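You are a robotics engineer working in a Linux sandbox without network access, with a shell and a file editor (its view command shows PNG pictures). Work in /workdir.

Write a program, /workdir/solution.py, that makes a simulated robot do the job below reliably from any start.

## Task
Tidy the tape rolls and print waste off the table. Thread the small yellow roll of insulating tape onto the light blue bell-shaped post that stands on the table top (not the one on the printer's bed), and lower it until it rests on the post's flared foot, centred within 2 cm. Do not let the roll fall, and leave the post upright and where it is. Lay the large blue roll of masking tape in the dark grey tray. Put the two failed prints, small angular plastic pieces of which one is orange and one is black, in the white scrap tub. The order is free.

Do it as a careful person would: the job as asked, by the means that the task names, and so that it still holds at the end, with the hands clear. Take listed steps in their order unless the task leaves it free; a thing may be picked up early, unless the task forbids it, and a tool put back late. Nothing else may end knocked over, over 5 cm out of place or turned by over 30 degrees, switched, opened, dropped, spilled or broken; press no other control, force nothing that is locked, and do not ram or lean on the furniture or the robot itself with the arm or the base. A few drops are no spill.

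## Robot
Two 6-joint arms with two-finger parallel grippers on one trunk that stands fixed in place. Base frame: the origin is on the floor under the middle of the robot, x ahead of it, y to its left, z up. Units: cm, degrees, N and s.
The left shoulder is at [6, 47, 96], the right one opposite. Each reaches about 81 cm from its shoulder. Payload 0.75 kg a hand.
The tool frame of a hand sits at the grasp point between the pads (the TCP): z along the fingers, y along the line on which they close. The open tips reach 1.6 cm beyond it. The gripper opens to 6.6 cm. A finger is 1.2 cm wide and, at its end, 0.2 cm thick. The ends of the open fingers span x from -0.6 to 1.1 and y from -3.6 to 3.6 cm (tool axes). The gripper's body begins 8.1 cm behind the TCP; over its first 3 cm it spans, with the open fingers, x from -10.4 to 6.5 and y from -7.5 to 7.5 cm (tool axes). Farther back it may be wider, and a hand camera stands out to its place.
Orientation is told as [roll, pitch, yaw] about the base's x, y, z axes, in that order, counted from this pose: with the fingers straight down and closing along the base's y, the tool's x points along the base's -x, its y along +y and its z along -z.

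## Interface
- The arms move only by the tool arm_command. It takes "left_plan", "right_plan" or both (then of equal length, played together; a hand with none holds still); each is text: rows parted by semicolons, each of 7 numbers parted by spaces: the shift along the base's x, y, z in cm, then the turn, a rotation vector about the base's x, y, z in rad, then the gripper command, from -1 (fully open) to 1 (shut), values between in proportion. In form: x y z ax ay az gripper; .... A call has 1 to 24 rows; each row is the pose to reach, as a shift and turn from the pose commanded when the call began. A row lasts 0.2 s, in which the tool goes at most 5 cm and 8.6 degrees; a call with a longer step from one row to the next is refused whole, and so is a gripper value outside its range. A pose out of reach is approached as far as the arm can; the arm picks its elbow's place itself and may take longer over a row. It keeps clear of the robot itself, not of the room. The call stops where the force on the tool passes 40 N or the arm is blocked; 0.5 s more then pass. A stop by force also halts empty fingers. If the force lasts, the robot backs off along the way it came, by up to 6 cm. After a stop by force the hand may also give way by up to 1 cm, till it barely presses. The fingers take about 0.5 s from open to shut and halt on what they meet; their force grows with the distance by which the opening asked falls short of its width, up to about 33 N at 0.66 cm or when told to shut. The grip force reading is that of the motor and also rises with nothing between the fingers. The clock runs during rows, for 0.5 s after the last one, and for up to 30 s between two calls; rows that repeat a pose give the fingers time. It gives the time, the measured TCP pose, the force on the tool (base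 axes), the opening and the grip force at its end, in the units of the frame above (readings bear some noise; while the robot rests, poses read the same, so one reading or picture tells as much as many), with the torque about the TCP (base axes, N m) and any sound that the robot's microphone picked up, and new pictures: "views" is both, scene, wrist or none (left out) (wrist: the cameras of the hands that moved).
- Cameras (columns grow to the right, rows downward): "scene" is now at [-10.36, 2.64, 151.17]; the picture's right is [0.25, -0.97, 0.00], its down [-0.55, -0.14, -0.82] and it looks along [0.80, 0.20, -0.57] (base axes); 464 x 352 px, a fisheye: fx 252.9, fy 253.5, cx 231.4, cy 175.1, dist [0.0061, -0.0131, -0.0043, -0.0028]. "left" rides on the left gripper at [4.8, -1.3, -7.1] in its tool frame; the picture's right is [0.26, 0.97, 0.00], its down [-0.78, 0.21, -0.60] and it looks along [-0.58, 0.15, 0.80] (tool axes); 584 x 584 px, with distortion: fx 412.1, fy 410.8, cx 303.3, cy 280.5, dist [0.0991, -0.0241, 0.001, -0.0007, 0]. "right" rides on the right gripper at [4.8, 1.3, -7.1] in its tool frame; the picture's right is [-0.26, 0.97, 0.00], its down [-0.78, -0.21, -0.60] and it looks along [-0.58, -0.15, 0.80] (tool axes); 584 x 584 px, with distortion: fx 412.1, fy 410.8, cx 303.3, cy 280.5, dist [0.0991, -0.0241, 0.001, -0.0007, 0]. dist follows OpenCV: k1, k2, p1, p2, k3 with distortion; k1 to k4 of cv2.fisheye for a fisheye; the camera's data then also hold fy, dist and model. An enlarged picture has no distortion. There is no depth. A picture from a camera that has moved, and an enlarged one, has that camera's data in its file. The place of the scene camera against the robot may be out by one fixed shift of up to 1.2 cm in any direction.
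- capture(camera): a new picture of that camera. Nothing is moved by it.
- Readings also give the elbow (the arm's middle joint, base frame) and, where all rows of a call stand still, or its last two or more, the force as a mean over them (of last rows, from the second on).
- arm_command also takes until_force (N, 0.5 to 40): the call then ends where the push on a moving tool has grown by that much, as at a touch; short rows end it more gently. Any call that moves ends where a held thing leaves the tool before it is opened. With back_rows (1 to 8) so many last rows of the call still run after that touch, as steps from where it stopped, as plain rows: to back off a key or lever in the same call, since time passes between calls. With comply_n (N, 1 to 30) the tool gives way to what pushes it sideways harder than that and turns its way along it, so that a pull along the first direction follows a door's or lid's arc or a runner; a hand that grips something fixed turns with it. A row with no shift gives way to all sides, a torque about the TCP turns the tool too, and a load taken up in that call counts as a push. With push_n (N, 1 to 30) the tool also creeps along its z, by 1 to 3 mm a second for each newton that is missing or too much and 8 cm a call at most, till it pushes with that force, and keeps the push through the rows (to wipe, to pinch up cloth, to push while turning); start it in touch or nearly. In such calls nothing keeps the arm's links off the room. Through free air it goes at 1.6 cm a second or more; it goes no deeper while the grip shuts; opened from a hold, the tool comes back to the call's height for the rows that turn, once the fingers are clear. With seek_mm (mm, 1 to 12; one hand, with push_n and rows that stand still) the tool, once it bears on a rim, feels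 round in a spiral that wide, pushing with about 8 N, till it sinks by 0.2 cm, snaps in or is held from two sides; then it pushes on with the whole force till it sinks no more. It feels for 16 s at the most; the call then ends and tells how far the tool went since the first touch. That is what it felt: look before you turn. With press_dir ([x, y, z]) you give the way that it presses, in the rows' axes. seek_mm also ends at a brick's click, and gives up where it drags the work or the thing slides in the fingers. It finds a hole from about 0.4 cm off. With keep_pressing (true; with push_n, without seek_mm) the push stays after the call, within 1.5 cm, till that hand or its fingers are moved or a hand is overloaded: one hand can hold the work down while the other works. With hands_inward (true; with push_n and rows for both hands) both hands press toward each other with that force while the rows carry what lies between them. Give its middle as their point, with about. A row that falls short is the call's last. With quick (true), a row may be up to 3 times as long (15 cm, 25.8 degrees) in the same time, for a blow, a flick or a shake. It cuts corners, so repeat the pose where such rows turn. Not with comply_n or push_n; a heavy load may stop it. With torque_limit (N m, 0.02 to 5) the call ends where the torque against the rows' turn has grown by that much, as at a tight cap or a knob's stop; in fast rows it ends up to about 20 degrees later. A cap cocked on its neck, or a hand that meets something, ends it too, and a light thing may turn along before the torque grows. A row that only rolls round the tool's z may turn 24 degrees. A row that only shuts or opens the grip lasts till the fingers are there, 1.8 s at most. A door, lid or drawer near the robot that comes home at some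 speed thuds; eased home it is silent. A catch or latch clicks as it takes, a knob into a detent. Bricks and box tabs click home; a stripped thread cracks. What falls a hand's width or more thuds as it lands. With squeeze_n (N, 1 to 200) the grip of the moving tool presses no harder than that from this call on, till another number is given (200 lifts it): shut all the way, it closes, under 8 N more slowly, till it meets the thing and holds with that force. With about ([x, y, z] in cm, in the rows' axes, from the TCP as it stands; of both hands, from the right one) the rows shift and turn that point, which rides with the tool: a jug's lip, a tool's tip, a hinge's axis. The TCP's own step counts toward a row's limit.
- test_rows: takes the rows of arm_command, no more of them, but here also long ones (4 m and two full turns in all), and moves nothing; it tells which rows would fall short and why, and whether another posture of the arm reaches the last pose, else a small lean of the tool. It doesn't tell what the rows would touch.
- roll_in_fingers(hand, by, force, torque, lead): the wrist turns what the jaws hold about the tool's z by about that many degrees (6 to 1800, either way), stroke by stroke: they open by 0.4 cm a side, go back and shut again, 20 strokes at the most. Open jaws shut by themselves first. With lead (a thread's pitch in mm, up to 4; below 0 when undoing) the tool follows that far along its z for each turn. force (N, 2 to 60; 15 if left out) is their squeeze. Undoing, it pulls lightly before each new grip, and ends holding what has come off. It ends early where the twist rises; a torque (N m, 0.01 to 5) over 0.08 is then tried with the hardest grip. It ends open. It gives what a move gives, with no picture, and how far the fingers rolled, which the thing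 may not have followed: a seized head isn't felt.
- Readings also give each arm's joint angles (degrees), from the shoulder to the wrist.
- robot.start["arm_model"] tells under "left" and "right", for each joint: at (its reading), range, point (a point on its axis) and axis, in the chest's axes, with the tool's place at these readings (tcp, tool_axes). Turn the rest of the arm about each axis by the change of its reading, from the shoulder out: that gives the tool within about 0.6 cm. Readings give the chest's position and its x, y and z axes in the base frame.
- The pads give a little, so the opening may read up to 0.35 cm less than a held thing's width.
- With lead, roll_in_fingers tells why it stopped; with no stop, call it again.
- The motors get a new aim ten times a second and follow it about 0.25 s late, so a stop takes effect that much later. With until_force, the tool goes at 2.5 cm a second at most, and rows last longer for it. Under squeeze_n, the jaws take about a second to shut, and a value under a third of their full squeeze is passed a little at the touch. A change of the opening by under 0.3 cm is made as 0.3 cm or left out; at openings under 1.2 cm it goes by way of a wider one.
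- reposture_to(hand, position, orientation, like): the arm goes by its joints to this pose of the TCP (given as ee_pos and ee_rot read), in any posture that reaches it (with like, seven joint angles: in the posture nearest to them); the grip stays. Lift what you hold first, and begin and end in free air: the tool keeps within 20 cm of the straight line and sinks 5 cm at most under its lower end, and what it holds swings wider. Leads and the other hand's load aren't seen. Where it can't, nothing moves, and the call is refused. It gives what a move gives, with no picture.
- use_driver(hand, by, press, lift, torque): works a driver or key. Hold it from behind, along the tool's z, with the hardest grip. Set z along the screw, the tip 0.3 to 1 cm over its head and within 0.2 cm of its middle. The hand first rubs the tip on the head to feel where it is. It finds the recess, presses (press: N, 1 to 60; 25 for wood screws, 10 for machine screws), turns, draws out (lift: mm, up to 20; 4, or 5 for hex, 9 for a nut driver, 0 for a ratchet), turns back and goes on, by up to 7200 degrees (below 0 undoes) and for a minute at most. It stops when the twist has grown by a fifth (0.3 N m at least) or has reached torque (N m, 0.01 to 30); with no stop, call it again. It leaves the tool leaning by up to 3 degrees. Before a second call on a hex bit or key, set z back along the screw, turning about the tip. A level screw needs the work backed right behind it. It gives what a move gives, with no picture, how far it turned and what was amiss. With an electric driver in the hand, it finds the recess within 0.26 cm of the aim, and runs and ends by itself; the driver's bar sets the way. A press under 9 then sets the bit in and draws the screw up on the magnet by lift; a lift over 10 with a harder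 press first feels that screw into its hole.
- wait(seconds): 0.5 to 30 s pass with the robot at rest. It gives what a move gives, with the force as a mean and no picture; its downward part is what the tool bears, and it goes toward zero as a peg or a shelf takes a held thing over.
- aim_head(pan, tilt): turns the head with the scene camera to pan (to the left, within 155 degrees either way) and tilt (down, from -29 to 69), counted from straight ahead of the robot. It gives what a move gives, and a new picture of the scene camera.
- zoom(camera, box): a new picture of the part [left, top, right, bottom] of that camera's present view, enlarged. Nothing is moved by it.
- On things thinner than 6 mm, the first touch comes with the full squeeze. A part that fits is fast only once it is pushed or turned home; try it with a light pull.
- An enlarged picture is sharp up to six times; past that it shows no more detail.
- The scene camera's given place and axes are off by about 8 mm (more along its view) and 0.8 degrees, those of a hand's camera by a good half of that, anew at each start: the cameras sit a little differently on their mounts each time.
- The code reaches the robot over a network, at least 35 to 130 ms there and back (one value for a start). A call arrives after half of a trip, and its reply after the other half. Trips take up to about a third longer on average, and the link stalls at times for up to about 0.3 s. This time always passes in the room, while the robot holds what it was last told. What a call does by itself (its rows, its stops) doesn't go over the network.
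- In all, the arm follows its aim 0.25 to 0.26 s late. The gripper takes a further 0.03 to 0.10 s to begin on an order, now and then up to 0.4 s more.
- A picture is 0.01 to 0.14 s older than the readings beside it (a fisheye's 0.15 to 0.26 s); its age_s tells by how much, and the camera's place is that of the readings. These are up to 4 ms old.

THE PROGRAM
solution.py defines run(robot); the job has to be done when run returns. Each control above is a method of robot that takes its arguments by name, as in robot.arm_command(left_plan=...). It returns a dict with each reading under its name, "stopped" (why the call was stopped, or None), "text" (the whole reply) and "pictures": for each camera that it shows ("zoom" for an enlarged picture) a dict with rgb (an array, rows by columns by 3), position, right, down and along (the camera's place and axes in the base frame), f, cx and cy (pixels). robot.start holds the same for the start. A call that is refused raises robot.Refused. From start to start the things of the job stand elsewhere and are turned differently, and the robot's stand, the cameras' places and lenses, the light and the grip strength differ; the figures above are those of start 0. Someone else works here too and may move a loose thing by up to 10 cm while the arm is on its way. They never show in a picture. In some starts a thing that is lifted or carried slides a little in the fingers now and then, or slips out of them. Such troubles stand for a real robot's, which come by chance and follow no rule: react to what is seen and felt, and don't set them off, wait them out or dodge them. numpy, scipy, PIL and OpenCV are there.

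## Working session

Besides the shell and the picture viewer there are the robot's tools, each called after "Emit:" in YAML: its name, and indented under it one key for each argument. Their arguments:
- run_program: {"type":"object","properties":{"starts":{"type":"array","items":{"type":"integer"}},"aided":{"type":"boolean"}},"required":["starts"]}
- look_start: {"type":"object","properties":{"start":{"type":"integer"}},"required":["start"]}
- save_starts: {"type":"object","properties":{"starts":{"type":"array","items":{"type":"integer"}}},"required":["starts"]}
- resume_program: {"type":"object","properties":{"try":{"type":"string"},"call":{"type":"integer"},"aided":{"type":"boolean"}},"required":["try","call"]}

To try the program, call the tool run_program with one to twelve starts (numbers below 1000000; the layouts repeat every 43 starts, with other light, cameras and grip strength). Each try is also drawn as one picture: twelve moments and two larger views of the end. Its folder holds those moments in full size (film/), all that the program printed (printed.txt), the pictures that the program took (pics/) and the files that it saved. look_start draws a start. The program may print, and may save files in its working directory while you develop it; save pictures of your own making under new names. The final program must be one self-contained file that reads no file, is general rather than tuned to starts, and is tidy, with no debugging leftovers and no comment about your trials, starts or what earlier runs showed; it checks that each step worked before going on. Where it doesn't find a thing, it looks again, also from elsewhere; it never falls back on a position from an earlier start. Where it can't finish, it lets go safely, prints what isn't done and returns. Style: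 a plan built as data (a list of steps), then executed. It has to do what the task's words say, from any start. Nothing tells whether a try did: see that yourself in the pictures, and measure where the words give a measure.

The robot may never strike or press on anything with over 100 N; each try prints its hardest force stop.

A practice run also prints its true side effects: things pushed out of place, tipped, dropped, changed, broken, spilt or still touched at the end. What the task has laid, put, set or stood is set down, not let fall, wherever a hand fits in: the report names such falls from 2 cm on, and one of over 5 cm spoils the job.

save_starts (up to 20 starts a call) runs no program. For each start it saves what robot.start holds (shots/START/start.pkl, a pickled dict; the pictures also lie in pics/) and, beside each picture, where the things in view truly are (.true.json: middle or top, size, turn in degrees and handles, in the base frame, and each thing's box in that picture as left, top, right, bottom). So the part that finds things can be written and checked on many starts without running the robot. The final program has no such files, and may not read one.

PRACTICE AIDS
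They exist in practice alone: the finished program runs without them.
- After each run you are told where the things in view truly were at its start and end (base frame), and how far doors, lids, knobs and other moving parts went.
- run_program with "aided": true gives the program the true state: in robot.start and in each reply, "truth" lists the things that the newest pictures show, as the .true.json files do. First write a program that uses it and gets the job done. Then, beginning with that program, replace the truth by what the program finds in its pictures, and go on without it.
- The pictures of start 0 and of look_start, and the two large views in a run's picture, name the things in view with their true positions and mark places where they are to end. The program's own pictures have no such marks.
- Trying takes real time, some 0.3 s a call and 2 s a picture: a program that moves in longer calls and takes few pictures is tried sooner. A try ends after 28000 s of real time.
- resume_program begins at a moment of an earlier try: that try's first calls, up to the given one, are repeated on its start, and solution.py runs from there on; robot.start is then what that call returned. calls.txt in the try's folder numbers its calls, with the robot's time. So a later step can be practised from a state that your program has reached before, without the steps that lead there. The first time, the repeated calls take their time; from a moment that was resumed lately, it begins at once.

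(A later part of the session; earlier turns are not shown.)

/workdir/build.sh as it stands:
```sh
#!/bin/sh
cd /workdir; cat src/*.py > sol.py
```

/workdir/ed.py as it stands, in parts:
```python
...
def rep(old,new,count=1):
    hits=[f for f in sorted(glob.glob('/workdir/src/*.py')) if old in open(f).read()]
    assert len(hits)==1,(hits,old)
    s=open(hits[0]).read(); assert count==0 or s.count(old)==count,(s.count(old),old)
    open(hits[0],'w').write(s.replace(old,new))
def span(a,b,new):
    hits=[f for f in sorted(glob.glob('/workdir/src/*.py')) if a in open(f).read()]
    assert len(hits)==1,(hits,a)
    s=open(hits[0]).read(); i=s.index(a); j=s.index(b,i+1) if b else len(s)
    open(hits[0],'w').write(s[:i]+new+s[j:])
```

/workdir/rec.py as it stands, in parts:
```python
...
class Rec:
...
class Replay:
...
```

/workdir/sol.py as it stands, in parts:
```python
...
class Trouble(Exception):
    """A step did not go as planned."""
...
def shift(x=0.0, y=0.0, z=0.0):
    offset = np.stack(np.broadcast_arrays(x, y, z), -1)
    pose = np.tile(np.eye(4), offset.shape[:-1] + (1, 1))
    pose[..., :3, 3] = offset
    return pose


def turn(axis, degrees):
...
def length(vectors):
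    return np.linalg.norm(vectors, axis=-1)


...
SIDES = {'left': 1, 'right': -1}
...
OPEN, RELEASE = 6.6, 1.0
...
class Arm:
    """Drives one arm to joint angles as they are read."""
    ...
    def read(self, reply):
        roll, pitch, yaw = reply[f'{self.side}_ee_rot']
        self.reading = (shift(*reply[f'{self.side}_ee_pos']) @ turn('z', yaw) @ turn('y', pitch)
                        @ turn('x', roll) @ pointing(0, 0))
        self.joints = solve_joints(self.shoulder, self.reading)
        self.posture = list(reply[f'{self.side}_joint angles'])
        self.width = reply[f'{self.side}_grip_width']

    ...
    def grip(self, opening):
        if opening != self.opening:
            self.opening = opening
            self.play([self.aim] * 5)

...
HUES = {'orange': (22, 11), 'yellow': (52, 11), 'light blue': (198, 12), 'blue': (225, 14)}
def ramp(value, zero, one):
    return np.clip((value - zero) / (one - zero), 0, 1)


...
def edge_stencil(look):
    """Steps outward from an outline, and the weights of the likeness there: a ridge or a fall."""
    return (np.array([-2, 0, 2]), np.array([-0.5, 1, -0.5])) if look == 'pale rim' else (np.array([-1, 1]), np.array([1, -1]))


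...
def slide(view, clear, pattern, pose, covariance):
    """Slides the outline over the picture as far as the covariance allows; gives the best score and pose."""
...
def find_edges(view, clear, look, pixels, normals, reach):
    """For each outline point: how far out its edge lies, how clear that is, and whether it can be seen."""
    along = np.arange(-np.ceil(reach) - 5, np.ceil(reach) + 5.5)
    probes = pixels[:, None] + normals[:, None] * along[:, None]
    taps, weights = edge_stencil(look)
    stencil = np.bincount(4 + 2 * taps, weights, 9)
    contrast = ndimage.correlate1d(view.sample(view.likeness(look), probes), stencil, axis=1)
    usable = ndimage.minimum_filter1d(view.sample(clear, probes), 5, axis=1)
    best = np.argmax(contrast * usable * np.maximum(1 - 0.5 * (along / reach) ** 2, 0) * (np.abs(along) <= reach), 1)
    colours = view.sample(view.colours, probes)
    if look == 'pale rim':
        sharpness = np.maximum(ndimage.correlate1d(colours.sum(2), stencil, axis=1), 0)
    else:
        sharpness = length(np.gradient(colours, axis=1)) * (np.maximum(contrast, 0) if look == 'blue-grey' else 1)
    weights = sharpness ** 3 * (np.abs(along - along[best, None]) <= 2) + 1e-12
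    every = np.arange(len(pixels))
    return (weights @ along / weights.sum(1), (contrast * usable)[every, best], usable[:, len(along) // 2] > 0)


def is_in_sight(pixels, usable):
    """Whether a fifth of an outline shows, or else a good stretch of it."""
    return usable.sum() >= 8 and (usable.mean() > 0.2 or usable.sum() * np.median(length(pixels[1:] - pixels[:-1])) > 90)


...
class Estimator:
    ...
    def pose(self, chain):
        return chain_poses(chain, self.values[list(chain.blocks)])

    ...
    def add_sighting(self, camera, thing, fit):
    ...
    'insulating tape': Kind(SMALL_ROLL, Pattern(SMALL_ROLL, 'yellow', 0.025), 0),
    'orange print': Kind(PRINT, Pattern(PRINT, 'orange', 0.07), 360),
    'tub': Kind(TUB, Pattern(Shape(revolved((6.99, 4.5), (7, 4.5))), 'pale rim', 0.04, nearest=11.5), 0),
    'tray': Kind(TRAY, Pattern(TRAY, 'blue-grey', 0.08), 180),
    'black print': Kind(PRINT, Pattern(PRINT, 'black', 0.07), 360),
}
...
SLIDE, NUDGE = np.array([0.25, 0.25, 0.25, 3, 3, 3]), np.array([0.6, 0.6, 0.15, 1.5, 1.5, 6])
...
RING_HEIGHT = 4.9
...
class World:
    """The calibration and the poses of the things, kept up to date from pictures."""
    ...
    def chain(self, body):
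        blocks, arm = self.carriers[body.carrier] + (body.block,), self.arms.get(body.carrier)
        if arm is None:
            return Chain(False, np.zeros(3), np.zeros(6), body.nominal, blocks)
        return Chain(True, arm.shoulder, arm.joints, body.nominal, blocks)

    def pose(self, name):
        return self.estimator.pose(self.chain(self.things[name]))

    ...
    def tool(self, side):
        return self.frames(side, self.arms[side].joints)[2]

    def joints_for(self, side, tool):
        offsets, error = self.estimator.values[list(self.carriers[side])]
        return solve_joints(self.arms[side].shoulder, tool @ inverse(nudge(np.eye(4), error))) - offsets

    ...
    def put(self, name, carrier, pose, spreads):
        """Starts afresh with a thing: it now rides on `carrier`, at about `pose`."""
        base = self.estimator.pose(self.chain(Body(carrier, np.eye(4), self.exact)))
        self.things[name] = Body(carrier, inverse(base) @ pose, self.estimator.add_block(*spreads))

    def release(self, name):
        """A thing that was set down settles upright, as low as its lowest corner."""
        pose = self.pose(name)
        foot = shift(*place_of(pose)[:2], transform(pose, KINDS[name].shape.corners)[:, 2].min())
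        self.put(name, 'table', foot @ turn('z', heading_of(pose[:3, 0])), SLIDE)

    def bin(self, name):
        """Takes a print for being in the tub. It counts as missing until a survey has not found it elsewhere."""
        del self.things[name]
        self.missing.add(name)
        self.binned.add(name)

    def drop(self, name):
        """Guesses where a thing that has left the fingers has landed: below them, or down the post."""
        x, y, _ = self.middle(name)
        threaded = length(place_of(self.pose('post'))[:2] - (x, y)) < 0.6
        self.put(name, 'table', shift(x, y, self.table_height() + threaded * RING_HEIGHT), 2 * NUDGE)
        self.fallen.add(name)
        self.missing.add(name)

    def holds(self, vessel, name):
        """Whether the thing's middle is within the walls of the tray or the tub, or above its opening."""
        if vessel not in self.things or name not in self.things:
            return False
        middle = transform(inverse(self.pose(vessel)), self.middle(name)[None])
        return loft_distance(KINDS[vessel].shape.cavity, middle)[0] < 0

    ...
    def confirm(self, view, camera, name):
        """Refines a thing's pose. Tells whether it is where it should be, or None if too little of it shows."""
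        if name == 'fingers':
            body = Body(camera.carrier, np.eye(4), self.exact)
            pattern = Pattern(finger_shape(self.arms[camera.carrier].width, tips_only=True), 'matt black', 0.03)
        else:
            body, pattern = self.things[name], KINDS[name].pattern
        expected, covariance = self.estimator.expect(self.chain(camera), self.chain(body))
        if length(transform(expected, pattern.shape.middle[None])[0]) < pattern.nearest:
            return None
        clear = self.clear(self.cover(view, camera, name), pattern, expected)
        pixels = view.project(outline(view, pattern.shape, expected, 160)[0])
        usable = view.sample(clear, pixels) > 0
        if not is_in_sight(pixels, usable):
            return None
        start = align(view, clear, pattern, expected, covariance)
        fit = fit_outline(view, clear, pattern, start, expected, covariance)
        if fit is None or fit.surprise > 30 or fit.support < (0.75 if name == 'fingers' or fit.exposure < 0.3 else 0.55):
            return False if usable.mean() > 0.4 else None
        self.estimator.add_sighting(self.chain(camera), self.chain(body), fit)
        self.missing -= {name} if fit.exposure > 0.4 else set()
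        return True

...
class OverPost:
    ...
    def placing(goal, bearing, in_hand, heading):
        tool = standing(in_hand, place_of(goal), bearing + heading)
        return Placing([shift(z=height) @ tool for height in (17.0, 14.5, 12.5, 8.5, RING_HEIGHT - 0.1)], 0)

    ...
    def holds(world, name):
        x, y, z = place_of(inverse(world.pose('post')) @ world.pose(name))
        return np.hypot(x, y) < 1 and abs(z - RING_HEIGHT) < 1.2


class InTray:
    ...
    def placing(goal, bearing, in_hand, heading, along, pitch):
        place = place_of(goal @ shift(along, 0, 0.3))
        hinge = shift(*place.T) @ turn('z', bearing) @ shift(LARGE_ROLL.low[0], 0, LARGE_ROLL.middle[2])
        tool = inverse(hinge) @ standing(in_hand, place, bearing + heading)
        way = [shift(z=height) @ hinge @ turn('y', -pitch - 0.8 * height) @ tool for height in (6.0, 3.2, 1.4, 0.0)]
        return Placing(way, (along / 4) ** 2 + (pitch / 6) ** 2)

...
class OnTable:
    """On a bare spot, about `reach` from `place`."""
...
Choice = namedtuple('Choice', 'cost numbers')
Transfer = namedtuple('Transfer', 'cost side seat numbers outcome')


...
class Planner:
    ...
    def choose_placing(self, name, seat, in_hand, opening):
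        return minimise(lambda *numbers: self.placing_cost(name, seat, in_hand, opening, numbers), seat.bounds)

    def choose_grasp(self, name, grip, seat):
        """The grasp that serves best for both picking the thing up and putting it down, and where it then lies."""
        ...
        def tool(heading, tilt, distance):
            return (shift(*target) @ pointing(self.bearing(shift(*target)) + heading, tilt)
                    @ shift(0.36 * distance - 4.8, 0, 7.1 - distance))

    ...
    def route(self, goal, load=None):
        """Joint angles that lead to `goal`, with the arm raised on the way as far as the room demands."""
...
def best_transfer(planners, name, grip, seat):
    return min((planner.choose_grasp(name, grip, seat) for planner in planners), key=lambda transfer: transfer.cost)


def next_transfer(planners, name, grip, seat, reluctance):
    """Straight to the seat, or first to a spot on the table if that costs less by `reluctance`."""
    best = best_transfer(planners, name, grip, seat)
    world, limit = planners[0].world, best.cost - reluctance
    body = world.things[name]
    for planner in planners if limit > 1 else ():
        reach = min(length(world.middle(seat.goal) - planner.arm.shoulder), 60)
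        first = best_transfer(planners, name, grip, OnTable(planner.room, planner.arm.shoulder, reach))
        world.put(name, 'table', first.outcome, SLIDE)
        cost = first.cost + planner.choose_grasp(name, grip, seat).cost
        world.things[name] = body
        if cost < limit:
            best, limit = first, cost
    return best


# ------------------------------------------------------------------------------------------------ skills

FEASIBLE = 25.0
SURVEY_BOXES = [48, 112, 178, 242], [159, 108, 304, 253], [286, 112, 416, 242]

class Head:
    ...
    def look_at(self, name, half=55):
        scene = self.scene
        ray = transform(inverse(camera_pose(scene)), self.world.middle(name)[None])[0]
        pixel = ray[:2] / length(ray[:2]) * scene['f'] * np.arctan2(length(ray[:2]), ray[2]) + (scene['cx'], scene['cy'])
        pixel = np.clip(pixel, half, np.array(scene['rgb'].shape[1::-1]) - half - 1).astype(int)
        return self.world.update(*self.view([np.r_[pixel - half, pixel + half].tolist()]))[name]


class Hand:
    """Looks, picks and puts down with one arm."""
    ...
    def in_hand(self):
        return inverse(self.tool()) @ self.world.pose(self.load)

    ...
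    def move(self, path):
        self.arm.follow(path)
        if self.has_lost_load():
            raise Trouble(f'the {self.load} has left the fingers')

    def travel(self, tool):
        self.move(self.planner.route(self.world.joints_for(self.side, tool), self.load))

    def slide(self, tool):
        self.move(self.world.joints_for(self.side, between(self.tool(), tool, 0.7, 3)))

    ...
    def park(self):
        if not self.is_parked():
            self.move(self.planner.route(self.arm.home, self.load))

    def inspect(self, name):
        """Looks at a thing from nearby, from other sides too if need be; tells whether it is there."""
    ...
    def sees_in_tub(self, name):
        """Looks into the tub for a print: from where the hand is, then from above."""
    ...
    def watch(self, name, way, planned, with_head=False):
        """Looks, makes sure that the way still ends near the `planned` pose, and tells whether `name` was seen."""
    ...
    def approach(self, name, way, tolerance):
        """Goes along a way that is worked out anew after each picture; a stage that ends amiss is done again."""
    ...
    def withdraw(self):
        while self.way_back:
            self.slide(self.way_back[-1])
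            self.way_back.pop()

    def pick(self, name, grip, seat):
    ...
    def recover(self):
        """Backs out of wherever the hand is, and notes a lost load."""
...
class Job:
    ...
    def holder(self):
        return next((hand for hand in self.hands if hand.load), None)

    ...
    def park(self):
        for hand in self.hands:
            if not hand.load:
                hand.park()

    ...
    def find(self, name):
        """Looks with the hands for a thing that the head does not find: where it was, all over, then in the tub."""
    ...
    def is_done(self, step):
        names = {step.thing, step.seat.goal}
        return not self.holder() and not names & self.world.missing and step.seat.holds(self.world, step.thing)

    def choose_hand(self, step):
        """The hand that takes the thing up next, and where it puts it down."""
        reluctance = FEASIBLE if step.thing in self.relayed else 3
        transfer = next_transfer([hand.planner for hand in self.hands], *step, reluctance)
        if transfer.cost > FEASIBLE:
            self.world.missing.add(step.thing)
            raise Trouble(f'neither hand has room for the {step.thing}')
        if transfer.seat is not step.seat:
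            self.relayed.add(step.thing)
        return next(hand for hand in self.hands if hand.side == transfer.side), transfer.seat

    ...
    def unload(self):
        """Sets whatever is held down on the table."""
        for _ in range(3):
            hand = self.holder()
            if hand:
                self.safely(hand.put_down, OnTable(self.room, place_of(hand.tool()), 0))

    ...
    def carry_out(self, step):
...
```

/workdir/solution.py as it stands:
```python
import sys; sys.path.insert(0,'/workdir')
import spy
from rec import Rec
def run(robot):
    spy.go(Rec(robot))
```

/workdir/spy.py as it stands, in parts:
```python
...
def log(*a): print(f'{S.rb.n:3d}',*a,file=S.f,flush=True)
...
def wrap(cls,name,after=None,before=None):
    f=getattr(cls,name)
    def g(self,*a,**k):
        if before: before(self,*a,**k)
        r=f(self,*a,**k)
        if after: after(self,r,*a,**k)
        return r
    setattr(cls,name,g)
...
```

```bash
cd /workdir; cat ed.py; cat rec.py; cat p2.py; cat chk.py; cat mg.py; ls runs | tail -30
```

```text
import glob
def rep(old,new,count=1):
    hits=[f for f in sorted(glob.glob('/workdir/src/*.py')) if old in open(f).read()]
    assert len(hits)==1,(hits,old)
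    s=open(hits[0]).read(); assert count==0 or s.count(old)==count,(s.count(old),old)
    open(hits[0],'w').write(s.replace(old,new))
def span(a,b,new):
    hits=[f for f in sorted(glob.glob('/workdir/src/*.py')) if a in open(f).read()]
    assert len(hits)==1,(hits,a)
    s=open(hits[0]).read(); i=s.index(a); j=s.index(b,i+1) if b else len(s)
    open(hits[0],'w').write(s[:i]+new+s[j:])
"""dev only: recording proxy and replay"""
import pickle, cv2, numpy as np, copy
def pack(r):
    if not isinstance(r,dict): return r
    r=dict(r)
    if r.get('pictures'):
        r['pictures']={k:dict(p,rgb=cv2.imencode('.png',p['rgb'],[cv2.IMWRITE_PNG_COMPRESSION,1])[1].tobytes()) for k,p in r['pictures'].items()}
    return r
def unpack(r):
    if not isinstance(r,dict): return r
    r=dict(r)
    if r.get('pictures'):
        r['pictures']={k:dict(p,rgb=cv2.imdecode(np.frombuffer(p['rgb'],np.uint8),1)) for k,p in r['pictures'].items()}
    return r
class Rec:
    def __init__(s,robot):
        s._r=robot; s.start=robot.start; s.Refused=robot.Refused; s.f=open('rec.pkl','wb'); s.n=0; s.truth=[]; s._put('start',{},robot.start)
    def _put(s,name,kw,r): pickle.dump((name,kw,pack(r)),s.f); s.f.flush()
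    def __getattr__(s,name):
        def call(**kw):
            try: r=getattr(s._r,name)(**kw)
            except s._r.Refused as e: s._put(name,kw,'REFUSED '+str(e)); raise
            s.n+=1; s._put(name,kw,r); s.truth=r.get('truth') or s.truth; return r
        return call
def load(run):
    out=[]
    with open(f'{run}/rec.pkl','rb') as f:
        while True:
            try: out.append(pickle.load(f))
            except EOFError: return out
class End(BaseException): pass
class Replay:
    class Refused(Exception): pass
    def __init__(s,run): s.L=load(run); s.start=unpack(s.L[0][2]); s.n=0; s.truth=[]
    def __getattr__(s,name):
        def call(**kw):
            s.n+=1
            if s.n>=len(s.L) or s.L[s.n][0]!=name: raise End(f'call {s.n}: {name}')
            r=s.L[s.n][2]
            if isinstance(r,str): raise s.Refused(r)
            s.truth=r.get('truth') or s.truth
            return unpack(r)
        return call
"""perception-only pass over recorded runs: the static things, movable ones put from the truth as occluders"""
import sys,glob,pickle,os,numpy as np,cv2
import sol
from sol import *
from rec import load,unpack
from p1 import RUNS
from dv import LAST,draw,show,heat
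from mont import sheet
TN={'light blue printed post':'post','masking tape':'masking tape','insulating tape':'insulating tape','scrap tub':'tub','finished parts tray':'tray'}
def frames(d,limit=999):
    R=load(d)
    class F: start=unpack(R[0][2])
    arms={k:Arm(F,k) for k in SIDES}; W=World(arms); wh={k:[] for k in ('head','left','right')}; truth={}; i=0
    while i<min(len(R),limit):
        n,kw,r=R[i]; i+=1
        if not isinstance(r,dict): continue
        grp=[r]
        if n=='zoom' and kw['box']==SURVEY_BOXES[0]: grp+=[R[i][2],R[i+1][2]]; i+=2
        prints=[]
        for g in grp:
            for t in g.get('truth') or []:
                if t['name'] in TN: truth[TN[t['name']]]=t
                if t['name']=='failed print' and not any(p['centre']==t['centre'] for p in prints): prints.append(t)
        if 'left_ee_pos' in r:
            for a in arms.values(): a.read(r)
        if n in('zoom','capture'):
            c='head' if n=='zoom' else kw['camera']; pics=[unpack(g)['pictures']['zoom' if n=='zoom' else c] for g in grp]
            yield i-1,W,View.of(pics,wh[c]),W.camera(c,pics[0]),truth,prints
def occluders(W,truth):
    for n in ('masking tape','insulating tape'):
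        if n in truth:
            c=truth[n]['centre']; W.things[n]=Body('table',shift(c[0],c[1],c[2]-KINDS[n].shape.middle[2]),W.exact)
def one(d,ims,limit=170):
    first=True; out=[]; no=0; sups=[]
    for i,W,v,cam,truth,prints in frames(d,limit):
        occluders(W,truth); W.estimator.time+=1
        if first:
            for n in ('post','tub','tray'): LAST.clear(); ok=W.search(v,cam,n,EVERYWHERE)
            out.append(f"{ok} {max(l[4].support for l in LAST if l[4]):.2f}"); first=False
            if not ok: break
            e=lambda n:W.middle(n)-truth[n]['centre']
            ye=lambda:(heading_of(W.pose('tray')[:3,0])-heading_of(W.middle('tub')-W.middle('post'))-truth['tray']['yaw']+heading_of(np.subtract(truth['tub']['centre'],truth['post']['centre']))+90)%180-90
            out.append(f"{e('tray')-(e('tub')+e('post'))/2} {ye():.1f}")
            continue
        if cam.carrier!='head' and W.arms[cam.carrier].width>6.5: W.confirm(v,cam,'fingers')
        for n in ('post','tub','tray'): LAST.clear(); ok=W.confirm(v,cam,n)
        if LAST and LAST[-1][4] and ok is not None:
            f=LAST[-1][4]; sups.append(f.support); no+=ok is False
            if f.support<0.7 or not ok:
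                im=show(v); draw(im,v,KINDS['tray'].pattern.shape,f.pose,(0,255,0) if ok else (255,0,0),LAST[-1][0]); im=cv2.resize(im,(400,400)); cv2.putText(im,f"{d[14:]}:{i} {f.support:.2f}/{f.surprise:.0f}",(5,20),0,0.6,(255,0,0),2); ims.append(im)
    else:
        if sups: out.append(f"| n{len(sups)} no{no} sup {np.min(sups):.2f} {np.median(sups):.2f} {e('tray')-(e('tub')+e('post'))/2} {ye():.1f}")
    print(d[5:],*out,flush=True)
if __name__=='__main__':
    ims=[]
    for d in (RUNS if len(sys.argv)<2 else [r for r in RUNS if r[14:] in sys.argv[1:]]): one(d,ims,25 if '230' in d else 170)
    print(len(ims))
    if ims: sheet(ims[::len(ims)//12+1],4,'v/a.png')
"""summary of runs from their logs and the last truths seen"""
import sys,glob,re,rec,numpy as np
for d in sorted(sum((glob.glob(f'runs/{a}*') for a in sys.argv[1:]),[])):
    log=open(f'{d}/log.txt').read().splitlines(); last={}; P=[]
    tr=[l.split(None,2)[0]+':'+l.split(None,2)[2][:46] for l in log if 'TROUBLE' in l]
    L=rec.load(d); fmax=0
    for i,(n,k,r) in enumerate(L):
        if not isinstance(r,dict): continue
        for s in ('left','right'): fmax=max(fmax,np.linalg.norm(r.get(s+'_wrist_force',[0])))
        ps=[t['centre'] for t in r.get('truth') or [] if t['name']=='failed print']
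        if len(ps)==2: P=(i,ps)
    print(d[5:],log[-1].strip(),f'F{fmax:.0f}','tub:',''.join(l.split()[-1][0] for l in log if 'in tub' in l),'scouts',sum('scout' in l for l in log),'NO',sum(l.count(' NO') for l in log),P,tr)
import sys,glob,re,rec,numpy as np,collections
NO=collections.Counter()
for d in sorted(sum((glob.glob(f'runs/{a}*') for a in sys.argv[1:]),[])):
    L=rec.load(d); T={}; y=[]; m=[]
    for i,(n,k,r) in enumerate(L):
        if not isinstance(r,dict): continue
        now={t['name']:t for t in r.get('truth') or []}; T.update(now)
        if n=='capture' and 'insulating tape' in now:
            a,b=now['insulating tape'],T.get('light blue printed post')
            if b and a['centre'][2]>96.5 and np.hypot(*np.subtract(a['centre'],b['centre'])[:2])<2: y.append(f"{a['centre'][2]-90.95:.0f}:{np.hypot(*np.subtract(a['centre'],b['centre'])[:2]):.1f}/{a['tilt']:.0f}")
        if n=='capture' and 'masking tape' in now and 'finished parts tray' in T:
            a,b=now['masking tape'],T['finished parts tray']; v=np.subtract(a['centre'],b['centre']); t=np.radians(b['yaw']); lat=-np.sin(t)*v[0]+np.cos(t)*v[1]
            if 91.7<a['centre'][2]<96 and np.hypot(*v[:2])<5: m.append(f"{a['foot_top_z'][0]-90:.1f}:{lat:+.1f}")
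    print(d[5:],'Y',' '.join(y),'| M',' '.join(m))
    for l in open(d+'/log.txt'):
        for w in re.findall(r'(\w+) NO',l): NO[w,l.split()[2]=='h']+=1
print(NO)
011_start57
011_start58
011_start59
011_start69
011_start77
011_start81
011_start83
012_start1
013_start1
014_start129
014_start172
014_start43
014_start86
015_start44
016_start218
016_start230
016_start231
016_start249
017_start261
017_start273
017_start274
017_start292
018_start303
018_start309
018_start311
018_start315
018_start319
018_start326
018_start333
018_start338
```

```bash
cd /workdir; cat replay.py; python - <<'E'
from ed import rep
rep("""            if look in HUES:
                middle, spread = HUES[look]
""","""            if look == 'blue':
                coloured = np.maximum(coloured, ramp(saturation, 0.3, 0.5) * ramp(value * saturation, 0.02, 0.06))
            if look in HUES:
                middle, spread = HUES[look]
""")
E
./build.sh; grep -h -o "mask[+ NO]*[0-9.]*/[0-9]*" runs/01[78]*/log.txt | sed 's/mask//' | awk -F'[+O/]' '{print int($2*10)/10}' | sort | uniq -c
```

```text
"""replay a recorded run with the current code (diverges if the calls differ)"""
import sys,os,spy,rec
d=sys.argv[1]; os.makedirs('/tmp/rp',exist_ok=True)
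try: spy.go(rec.Replay(d),'/tmp/rp')
except rec.End as e: print('END',e)
      3 0
      1 0.4
      1 0.5
      8 0.6
      4 0.7
      5 0.8
    105 0.9
    166 1
```

```bash
cd /workdir; grep -E -o "^ *[0-9]+ +look.*mask[+ NO]*0\.[0-7][0-9]/[0-9]*" runs/01[78]*/log.txt | cut -c1-150; cat > replay.py <<'E'
"""replay a recorded run with the current code (diverges if the calls differ)"""
import sys,os,spy,rec
for d in sys.argv[1:]:
    o='/tmp/rp/'+os.path.basename(d); os.makedirs(o,exist_ok=True)
    try: spy.go(rec.Replay(d),o)
    except rec.End as e: print(d,'END',e)
E
```

```text
runs/017_start261/log.txt: 78   look l fing+1.00/1 mask NO0.01/0
runs/017_start261/log.txt: 82   look h post+1.00/1 mask NO0.02/1 insu+0.92/18 tub+1.00/0 tray+1.00/1 mask NO0.03/1
runs/018_start303/log.txt: 48   look r fing+0.97/2 post+1.00/2 mask+0.75/4
runs/018_start303/log.txt: 51   look r mask+0.65/11
runs/018_start309/log.txt: 53   look r fing+1.00/1 post+0.99/7 mask+0.66/3
runs/018_start309/log.txt: 56   look r post+1.00/3 mask+0.74/5
runs/018_start309/log.txt:120   look r mask NO0.66/1 mask NO0.65/1 mask NO0.59/2
runs/018_start315/log.txt: 63   look r mask+0.69/3
runs/018_start315/log.txt:107   look l mask NO0.40/3
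runs/018_start315/log.txt:122   look r fing+0.84/2 mask+0.75/1
runs/018_start326/log.txt: 47   look r mask+0.63/3
runs/018_start338/log.txt:101   look l mask NO0.65/5 mask NO0.69/1 mask+0.77/0
```

```bash
cd /workdir; export OMP_NUM_THREADS=1; (python replay.py runs/018_start303 runs/018_start309 runs/018_start326 & python replay.py runs/018_start315 runs/018_start338; wait); for s in 303 309 326 315 338; do echo $s; tail -1 /tmp/rp/018_start$s/log.txt; paste <(grep -o "mask[+ NO]*[0-9.]*/[0-9]*" runs/018_start$s/log.txt | tr '\n' ' ' | sed 's/mask//g'); paste <(grep -o "mask[+ NO]*[0-9.]*/[0-9]*" /tmp/rp/018_start$s/log.txt | tr '\n' ' '| sed 's/mask//g'); done
```

```text
303
149 end real 73s cpu 73s
+1.00/1 +0.75/4 +0.65/11 +0.96/1 +1.00/1 +1.00/1 +1.00/1 +1.00/1 +1.00/0 +1.00/0 +1.00/4 +1.00/0 +1.00/0 +1.00/0 +0.99/0 +0.97/11 +0.97/3 +0.99/2 +1.00/1 +1.00/1 +0.97/9 
+1.00/1 +0.75/4 +0.65/11 +0.96/1 +1.00/1 +1.00/1 +1.00/1 +1.00/1 +1.00/0 +1.00/0 +1.00/4 +1.00/0 +1.00/0 +1.00/0 +0.98/0 +0.97/11 +0.97/3 +0.99/2 +1.00/1 +1.00/1 +0.96/9 
309
166 end real 86s cpu 159s
+1.00/1 +1.00/1 +0.66/3 +0.74/5 +1.00/1 +1.00/0 +0.97/1 +0.97/1 +1.00/1 +1.00/0 +1.00/0 +1.00/1 +1.00/0 +1.00/0 +1.00/0 +1.00/0 +1.00/0 +1.00/4 +1.00/0 +0.90/0  NO0.66/1  NO0.65/1  NO0.59/2 +0.99/0 +0.95/8 +0.99/2 +1.00/0 +0.97/2 +1.00/0 +1.00/1 +1.00/0 +0.96/0 +0.96/6 
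+1.00/1 +1.00/1 +0.66/3 +0.74/5 +1.00/1 +1.00/0 +0.97/1 +0.97/1 +1.00/1 +1.00/0 +1.00/0 +1.00/1 +1.00/0 +1.00/0 +1.00/0 +1.00/0 +1.00/0 +1.00/4 +1.00/0 +1.00/0 +0.97/0 +0.99/0 +0.95/8 +0.98/2 +1.00/0 +0.97/1 +1.00/0 +1.00/1 +1.00/0 +0.96/0 +0.94/6 
326
141 end real 76s cpu 235s
+1.00/1 +0.97/1 +0.63/3 +1.00/1 +1.00/1 +1.00/1 +1.00/0 +1.00/0 +1.00/0 +1.00/5 +1.00/0 +1.00/0 +1.00/0 +0.97/0 +0.98/7 +0.97/2 +0.97/1 +0.98/2 +0.99/1 +1.00/1 +0.98/1 +0.97/1 +0.96/3 +0.98/1 +1.00/1 +1.00/1 +0.98/2 +0.97/7 
+1.00/1 +0.97/1 +0.63/3 +1.00/1 +1.00/1 +1.00/1 +1.00/0 +1.00/0 +1.00/0 +1.00/5 +1.00/0 +1.00/0 +1.00/0 +1.00/0 +0.98/7 +0.98/2 +0.99/1 +1.00/3 +0.99/1 +1.00/1 +0.98/2 +0.97/1 +0.97/4 +0.98/1 +1.00/1 +1.00/1 +0.98/2 +0.97/7 
315
154 end real 67s cpu 66s
+1.00/1 +1.00/4 +1.00/1 +0.87/4 +0.69/3 +1.00/1 +1.00/3 +1.00/1 +1.00/0 +0.95/1 +0.90/0 +1.00/1 +1.00/0 +0.88/0  NO0.40/3 +0.85/0 +0.99/0 +0.95/13 +0.99/1 +0.75/1 +1.00/1 +0.96/1 +1.00/3 +0.93/4 +1.00/2 +0.99/2 +0.96/11 
+1.00/1 +1.00/4 +1.00/1 +0.87/4 +0.69/3 +1.00/1 +1.00/3 +1.00/1 +1.00/0 +1.00/1 +0.97/0 +1.00/1 +1.00/0 +1.00/0  NO0.46/5 +1.00/0 +0.99/0 +0.96/12 +0.99/1 +1.00/1 +1.00/1 +0.99/1 +1.00/2 +1.00/4 +1.00/2 +0.99/2 +0.97/11 
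338
147 end real 70s cpu 136s
+1.00/1 +1.00/1 +1.00/1 +1.00/3 +0.98/2 +1.00/0 +0.98/1 +0.97/0 +1.00/2 +0.97/0 +0.90/0  NO0.65/5  NO0.69/1 +0.77/0 +0.99/5 +0.96/12 +0.96/6 +0.95/1 +0.89/4 +0.95/0 +0.95/4 +0.96/8 
+1.00/1 +1.00/1 +1.00/1 +1.00/3 +0.95/2 +1.00/0 +0.93/1 +0.95/0 +1.00/2 +0.94/0 +0.95/0 +0.86/2 +0.97/4 +0.96/10 +0.96/6 +0.95/1 +0.95/3 +0.93/0 +0.95/4 +0.96/7 
```

```bash
cd /workdir; python - <<'E'
import cv2,numpy as np
fs=['/tmp/rp/018_start315/looks/107.jpg','/tmp/rp/018_start303/looks/051.jpg','/tmp/rp/018_start326/looks/047.jpg','/tmp/rp/018_start309/looks/053.jpg']
ims=[cv2.resize(cv2.imread(f),(500,500)) for f in fs]
cv2.imwrite('v/a.png',np.vstack([np.hstack(ims[:2]),np.hstack(ims[2:])]))
E
sed -n '/^10[3-9]/p' /tmp/rp/018_start315/log.txt | cut -c1-170
```

```text
103   look l mask+1.00/0 tray+1.00/0 inhand [1.54 4.60 1.84] up [-0.62 -0.02 -0.79] relerr [0.04 -0.02 0.06]
104   slide l [45.8 -10.0 94.4] err [0.01 0.05 -0.28] 0.9deg q [-50 59 37 -20 45 32] w 1.61
105   look l mask+1.00/0 tray+1.00/0 inhand [1.55 4.62 1.80] up [-0.62 -0.02 -0.78] relerr [0.03 0.01 0.01]
106   slide l [45.8 -10.1 92.9] err [-0.11 -0.03 0.09] 0.4deg q [-50 60 37 -21 45 33] w 1.61
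107   look l mask NO0.46/5 mask+1.00/0 tray NO0.54/0 inhand [1.54 4.62 1.74] up [-0.62 -0.03 -0.78] relerr [0.01 0.08 0.11]
108   grip 2.6 -> 2.60
109   slide l [45.8 -10.0 94.4] err [-0.03 0.09 0.04] 0.7deg q [-50 59 37 -21 45 33] w 2.60
```

View /workdir/v/a.png

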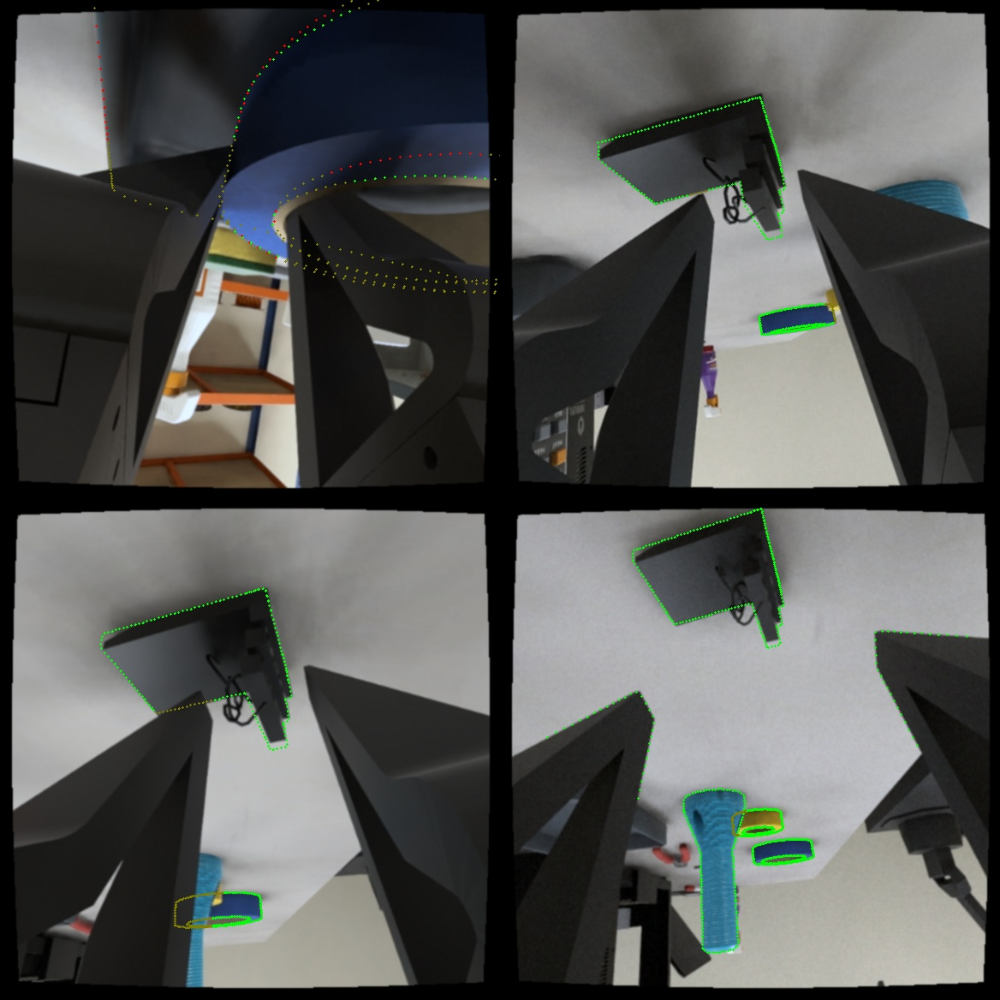

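```bash
cd /workdir; python - <<'E'
from ed import rep, span
rep("""            if look == 'blue':
                coloured = np.maximum(coloured, ramp(saturation, 0.3, 0.5) * ramp(value * saturation, 0.02, 0.06))
""","""            if look == 'blue':  # It turns nearly black in shadow.
                coloured = np.maximum(coloured, ramp(saturation, 0.3, 0.5) * ramp(value * saturation, 0.02, 0.06))
""")
rep("np.hypot(x, y) < 1 and abs(z - RING_HEIGHT) < 1.2","np.hypot(x, y) < 1.3 and abs(z - RING_HEIGHT) < 2")
rep("""        self.load, self.load_width = None, 0.0
        self.way_back, self.whites = [], []
""","""        self.load, self.load_width, self.taken_at = None, 0.0, None
        self.way_back, self.whites = [], []
""")
rep("""        self.load, self.load_width = name, self.arm.width
        self.way_back = [shift(z=4) @ self.tool()]
""","""        self.load, self.load_width, self.taken_at = name, self.arm.width, self.tool()
        self.way_back = [shift(z=4) @ self.taken_at]
""")
span("    def put_down(self, seat):","    def recover(self):",'''    def release_opening(self):
        return min(self.arm.width + RELEASE, OPEN)

    def let_go(self):
        self.world.release(self.load)
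        self.load = None
        self.arm.grip(self.release_opening())
        self.withdraw()
        self.arm.grip(OPEN)

    def put_down(self, seat):
        choice = self.planner.choose_placing(self.load, seat, self.in_hand(), self.release_opening())
        if choice.cost > FEASIBLE:
            raise Trouble(f'the {self.side} hand has no room to put the {self.load} down')

        def way():
            return [tool[0] for tool in self.planner.placing(seat, self.in_hand(), choice.numbers).way]

        self.travel(way()[0])
        self.watch(seat.goal, way, way()[-1], with_head=True)
        self.approach(seat.goal, way, seat.tolerance)
        self.let_go()

    def put_back(self):
        """Returns the load to where it was taken from, as far down as it goes. This needs no sight of it."""
        name, above = self.load, shift(z=4) @ self.taken_at
        self.travel(above)
        self.way_back = [above]
        with suppress(Trouble):
            self.slide(shift(z=0.2) @ self.taken_at)
        self.let_go()
        self.world.drop(name)

''')
span("    def unload(self):","    def carry_out(self, step):",'''    def unload(self):
        for _ in range(3):
            if self.holder():
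                self.safely(self.holder().put_back)

    def safely(self, action, *arguments):
        """Runs an action and tells whether it went through; if not, the hands back out."""
        try:
            action(*arguments)
            return True
        except (Trouble, self.robot.Refused, np.linalg.LinAlgError) as trouble:
            self.last_trouble = trouble
            for hand in self.hands:
                hand.recover()
            return False

''')
rep("""        self.world = World({side: Arm(robot, side) for side in SIDES})
""","""        self.robot, self.world = robot, World({side: Arm(robot, side) for side in SIDES})
""")
E
./build.sh; awk 'length>120{print FILENAME": "FNR": "length}' src/*.py; python -m pyflakes sol.py 2>&1 | head; python -m pycodestyle --version; which flake8 pylint black
```

```text
src/45_fit.py: 11: 126
src/45_fit.py: 107: 121
src/60_world.py: 151: 121
src/90_hand.py: 43: 121
python3.13: No module named pyflakes
python3.13: No module named pycodestyle
which: no flake8 in (/usr/local/sbin:/usr/local/bin:/usr/sbin:/usr/bin:/sbin:/bin)
which: no pylint in (/usr/local/sbin:/usr/local/bin:/usr/sbin:/usr/bin:/sbin:/bin)
which: no black in (/usr/local/sbin:/usr/local/bin:/usr/sbin:/usr/bin:/sbin:/bin)
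```

```bash
cd /workdir; python - <<'E'
from ed import rep, span
span("def next_transfer(","# ------------------------------------------------------------------------------------------------ skills",'''def next_transfer(planners, name, grip, seat, good_enough):
    """Straight to the seat; or, if that costs more than `good_enough`, first to a handier spot on the table."""
    best = best_transfer(planners, name, grip, seat)
    world, limit = planners[0].world, best.cost - 3
    body = world.things[name]
    for planner in planners if best.cost > good_enough else ():
        reach = min(length(world.middle(seat.goal) - planner.arm.shoulder), 60)
        first = best_transfer(planners, name, grip, OnTable(planner.room, planner.arm.shoulder, reach))
        world.put(name, 'table', first.outcome, SLIDE)
        cost = first.cost + planner.choose_grasp(name, grip, seat).cost
        world.things[name] = body
        if cost < limit:
            best, limit = first, cost
    return best


''')
rep("FEASIBLE = 25.0\n","")
rep("Transfer = namedtuple('Transfer', 'cost side seat numbers outcome')\n","Transfer = namedtuple('Transfer', 'cost side seat outcome')\nEASY, FEASIBLE = 4.0, 25.0\n")
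rep("self.load, self.load_width, self.taken_at = None, 0.0, None","self.load = self.load_width = self.taken_at = self.seat = None")
rep("self.load, self.load_width, self.taken_at = name, self.arm.width, self.tool()","self.load, self.load_width, self.taken_at, self.seat = name, self.arm.width, self.tool(), seat")
rep("""    def put_down(self, seat):
        choice = self.planner""","""    def put_down(self):
        seat = self.seat
        choice = self.planner""")
rep("Transfer = namedtuple('Transfer', 'cost side seat outcome')","Transfer = namedtuple('Transfer', 'cost side seat numbers outcome')")
span("    def choose_hand(self, step):","    def unload(self):",'''    def take_up(self, step):
        """Picks the step's thing up with the hand that suits best, unless it turns out to be in its place."""
        world, (name, grip, seat) = self.world, step
        for sought in sorted(world.missing & {name, seat.goal, 'post'} - world.binned):
            self.find(sought)
            self.park()
        if seat.goal == 'tub' and world.holds('tub', name):
            world.bin(name)
        if name in world.binned or self.is_done(step):
            return
        planners = [hand.planner for hand in self.hands]
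        transfer = next_transfer(planners, name, grip, seat, FEASIBLE if name in self.relayed else EASY)
        if transfer.cost > FEASIBLE:
            world.missing.add(name)
            raise Trouble(f'neither hand has room for the {name}')
        next(hand for hand in self.hands if hand.side == transfer.side).pick(name, grip, transfer.seat)

    def deliver(self, hand):
        """Puts the hand's load down and looks whether it lies there."""
        world, name, goal = self.world, hand.load, hand.seat.goal
        hand.put_down()
        if goal is None:
            self.relayed.add(name)
        elif goal == 'tub':
            world.drop(name)
            if hand.sees_in_tub(name) or world.holds('tub', name):
                world.bin(name)
        elif not hand.inspect(name):
            world.drop(name)

    def advance(self, step):
        """Takes a step as far as it goes in one run, from the state that the last survey showed."""
        if not self.holder():
            self.take_up(step)
        if self.holder():
            self.deliver(self.holder())

''')
rep("""    return (np.array([-2, 0, 2]), np.array([-0.5, 1, -0.5])) if look == 'pale rim' else (np.array([-1, 1]), np.array([1, -1]))
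""","""    return np.array([(-2, 0, 2), (-0.5, 1, -0.5)] if look == 'pale rim' else [(-1, 1), (1, -1)])
""")
rep("np.bincount(4 + 2 * taps, weights, 9)","np.bincount(np.int32(4 + 2 * taps), weights, 9)")
rep("""    return usable.sum() >= 8 and (usable.mean() > 0.2 or usable.sum() * np.median(length(pixels[1:] - pixels[:-1])) > 90)
""","""    if usable.sum() < 8:
        return False
    return usable.mean() > 0.2 or usable.sum() * np.median(length(np.diff(pixels, axis=0))) > 90
""")
rep("""        if fit is None or fit.surprise > 30 or fit.support < (0.75 if name == 'fingers' or fit.exposure < 0.3 else 0.55):
            return False if usable.mean() > 0.4 else None
        self.estimator.add_sighting(self.chain(camera), self.chain(body), fit)
        self.missing -= {name} if fit.exposure > 0.4 else set()
""","""        strict = fit is None or name == 'fingers' or fit.exposure < 0.3
        if fit is None or fit.surprise > 30 or fit.support < (0.75 if strict else 0.55):
            return False if usable.mean() > 0.4 else None
        self.estimator.add_sighting(self.chain(camera), self.chain(body), fit)
        if fit.exposure > 0.4:
            self.missing.discard(name)
""")
rep("""        pixel = ray[:2] / length(ray[:2]) * scene['f'] * np.arctan2(length(ray[:2]), ray[2]) + (scene['cx'], scene['cy'])
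""","""        off_axis = np.arctan2(length(ray[:2]), ray[2])
        pixel = scene['f'] * off_axis * ray[:2] / length(ray[:2]) + (scene['cx'], scene['cy'])
""")
E
./build.sh; awk 'length>120{print FILENAME": "FNR": "length}' src/*.py; python - <<'E'
import ast,re,collections
s=open('/workdir/sol.py').read(); t=ast.parse(s)
names=collections.Counter(re.findall(r'[A-Za-z_]\w*',s))
print([n for n,c in names.items() if c==1 and any(isinstance(x,(ast.FunctionDef,ast.ClassDef)) and x.name==n or isinstance(x,ast.Name) and x.id==n and isinstance(x.ctx,ast.Store) or isinstance(x,ast.Attribute) and x.attr==n and isinstance(x.ctx,ast.Store) for x in ast.walk(t))])
for f in ast.walk(t):
    if isinstance(f,ast.FunctionDef):
        st={x.id for x in ast.walk(f) if isinstance(x,ast.Name) and isinstance(x.ctx,ast.Store)}|{a.arg for a in f.args.args}
        ld={x.id for x in ast.walk(f) if isinstance(x,ast.Name) and isinstance(x.ctx,ast.Load)}
        if st-ld-{'_','self'}: print(f.name,st-ld-{'_','self'})
L=s.split('\n')
for i,l in enumerate(L):
    if re.match(r'(class |def |# ---)',l) and i>2 and not (L[i-1]=='' and L[i-2]=='' and L[i-3]!=''): print(i+1,l[:60],[x[:10] for x in L[i-3:i]])
E
```

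```text
[]
grasp {'bearing'}
26 def shift(x=0.0, y=0.0, z=0.0): ['', '# --------', '']
190 # ---------------------------------------------------------- ['          ', '          ', '']
193 def revolved(*profile): ['# --------', '# A loft i', '']
852 # ---------------------------------------------------------- ['        al', '        re', '']
854 class Room: ['', '# --------', '']
925 # ---------------------------------------------------------- ['', '', '']
```

```bash
cd /workdir; cat > build.sh <<'E'
#!/bin/sh
cd /workdir; python - <<'P'
import glob
open('sol.py','w').write('\n\n\n'.join(open(f).read().strip('\n') for f in sorted(glob.glob('src/*.py')))+'\n')
P
E
python - <<'E'
import glob
# keep the planner's last functions with the planner
a=open('/workdir/src/90_hand.py').read(); i=a.index('# ------------------------------------------------------------------------------------------------ skills')
p=open('/workdir/src/80_planner.py').read().rstrip('\n')
open('/workdir/src/80_planner.py','w').write(p+'\n\n\n'+a[:i].strip('\n')+'\n'); open('/workdir/src/90_hand.py','w').write(a[i:])
E
./build.sh; python -c "import sol"; grep -n -A3 '^# ---' sol.py | grep -c . ; ls runs/018_start303; cat runs/018_start303/printed.txt | head -3; sed -n 1,5p runs/018_start303/calls.txt | cut -c1-200
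cat > fault.py <<'E'
"""dev only: fault injection on top of spy"""
import os,fcntl,numpy as np,sol,spy
from sol import *
from spy import log,wrap
def next_faults():
    with open('/workdir/faults.txt','r+') as f:
        fcntl.flock(f,fcntl.LOCK_EX); L=f.read().splitlines(); f.seek(0); f.truncate(); f.write('\n'.join(L[1:]))
    return L[0].split() if L else []
F=[]
KEY={'o':'orange print','b':'black print','m':'masking tape','y':'insulating tape'}
def fire(kind,name):
    for f in F:
        if f.split(':')[0]==kind and KEY[f.split(':')[1]]==name: F.remove(f); log('FAULT',f); return f.split(':')
def spill(h): h.arm.grip(min(h.arm.width+1.5,OPEN)); h.arm.grip(0)
def before_put(h):
    name=h.load
    if fire('slip',name): spill(h)
    f=fire('goal',name)
    if f and h.seat.goal:
        g=h.seat.goal; b=h.world.things[g]; p=h.world.pose(g)
        h.world.put(g,'table',shift(float(f[2]),float(f[3]))@p@turn('z',25),[.05,.05,.05,.2,.2,.5])
    f=fire('twist',name)
    if f: h.world.put(name,h.side,h.tool()@shift(z=1)@turn('y',float(f[2]))@shift(z=-1)@h.in_hand(),SLIDE)
    if fire('fail',name): raise Trouble('injected')
wrap(Hand,'put_down',before=before_put)
_travel=Hand.travel
def travel(h,tool):
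    f=h.load and fire('mid',h.load)
    if f:
        path=h.planner.route(h.world.joints_for(h.side,tool),h.load); h.move(path[:max(1,int(len(path)*float(f[2])))]); spill(h)
    _travel(h,tool)
Hand.travel=travel
def go(rb):
    F[:]=next_faults()
    def run(rb): log('faults',*F); sol.run(rb)
    spy.go(rb,fn=run)
E
cat > dev_solution.py <<'E'
import sys; sys.path.insert(0,'/workdir')
import fault
from rec import Rec
def run(robot):
    fault.go(Rec(robot))
E
cp dev_solution.py solution.py
cat > faults.txt <<'E'
slip:m slip:y mid:o:0.5
goal:o:6:5 goal:m:-5:6 goal:y:4:-6
fail:o fail:o fail:m fail:m fail:y fail:y
mid:b:0.4 twist:o:50 twist:m:15 twist:y:25
mid:m:0.5 mid:y:0.5 mid:o:0.8
slip:b slip:o mid:y:0.9
E
```

```text
59
calls.txt
film
film.png
log.txt
looks
pics
printed.txt
rec.pkl
solution.py
1 1.8 s reposture_to
2 2.8 s reposture_to
3 4.0 s aim_head
4 4.2 s zoom
5 4.3 s zoom
```

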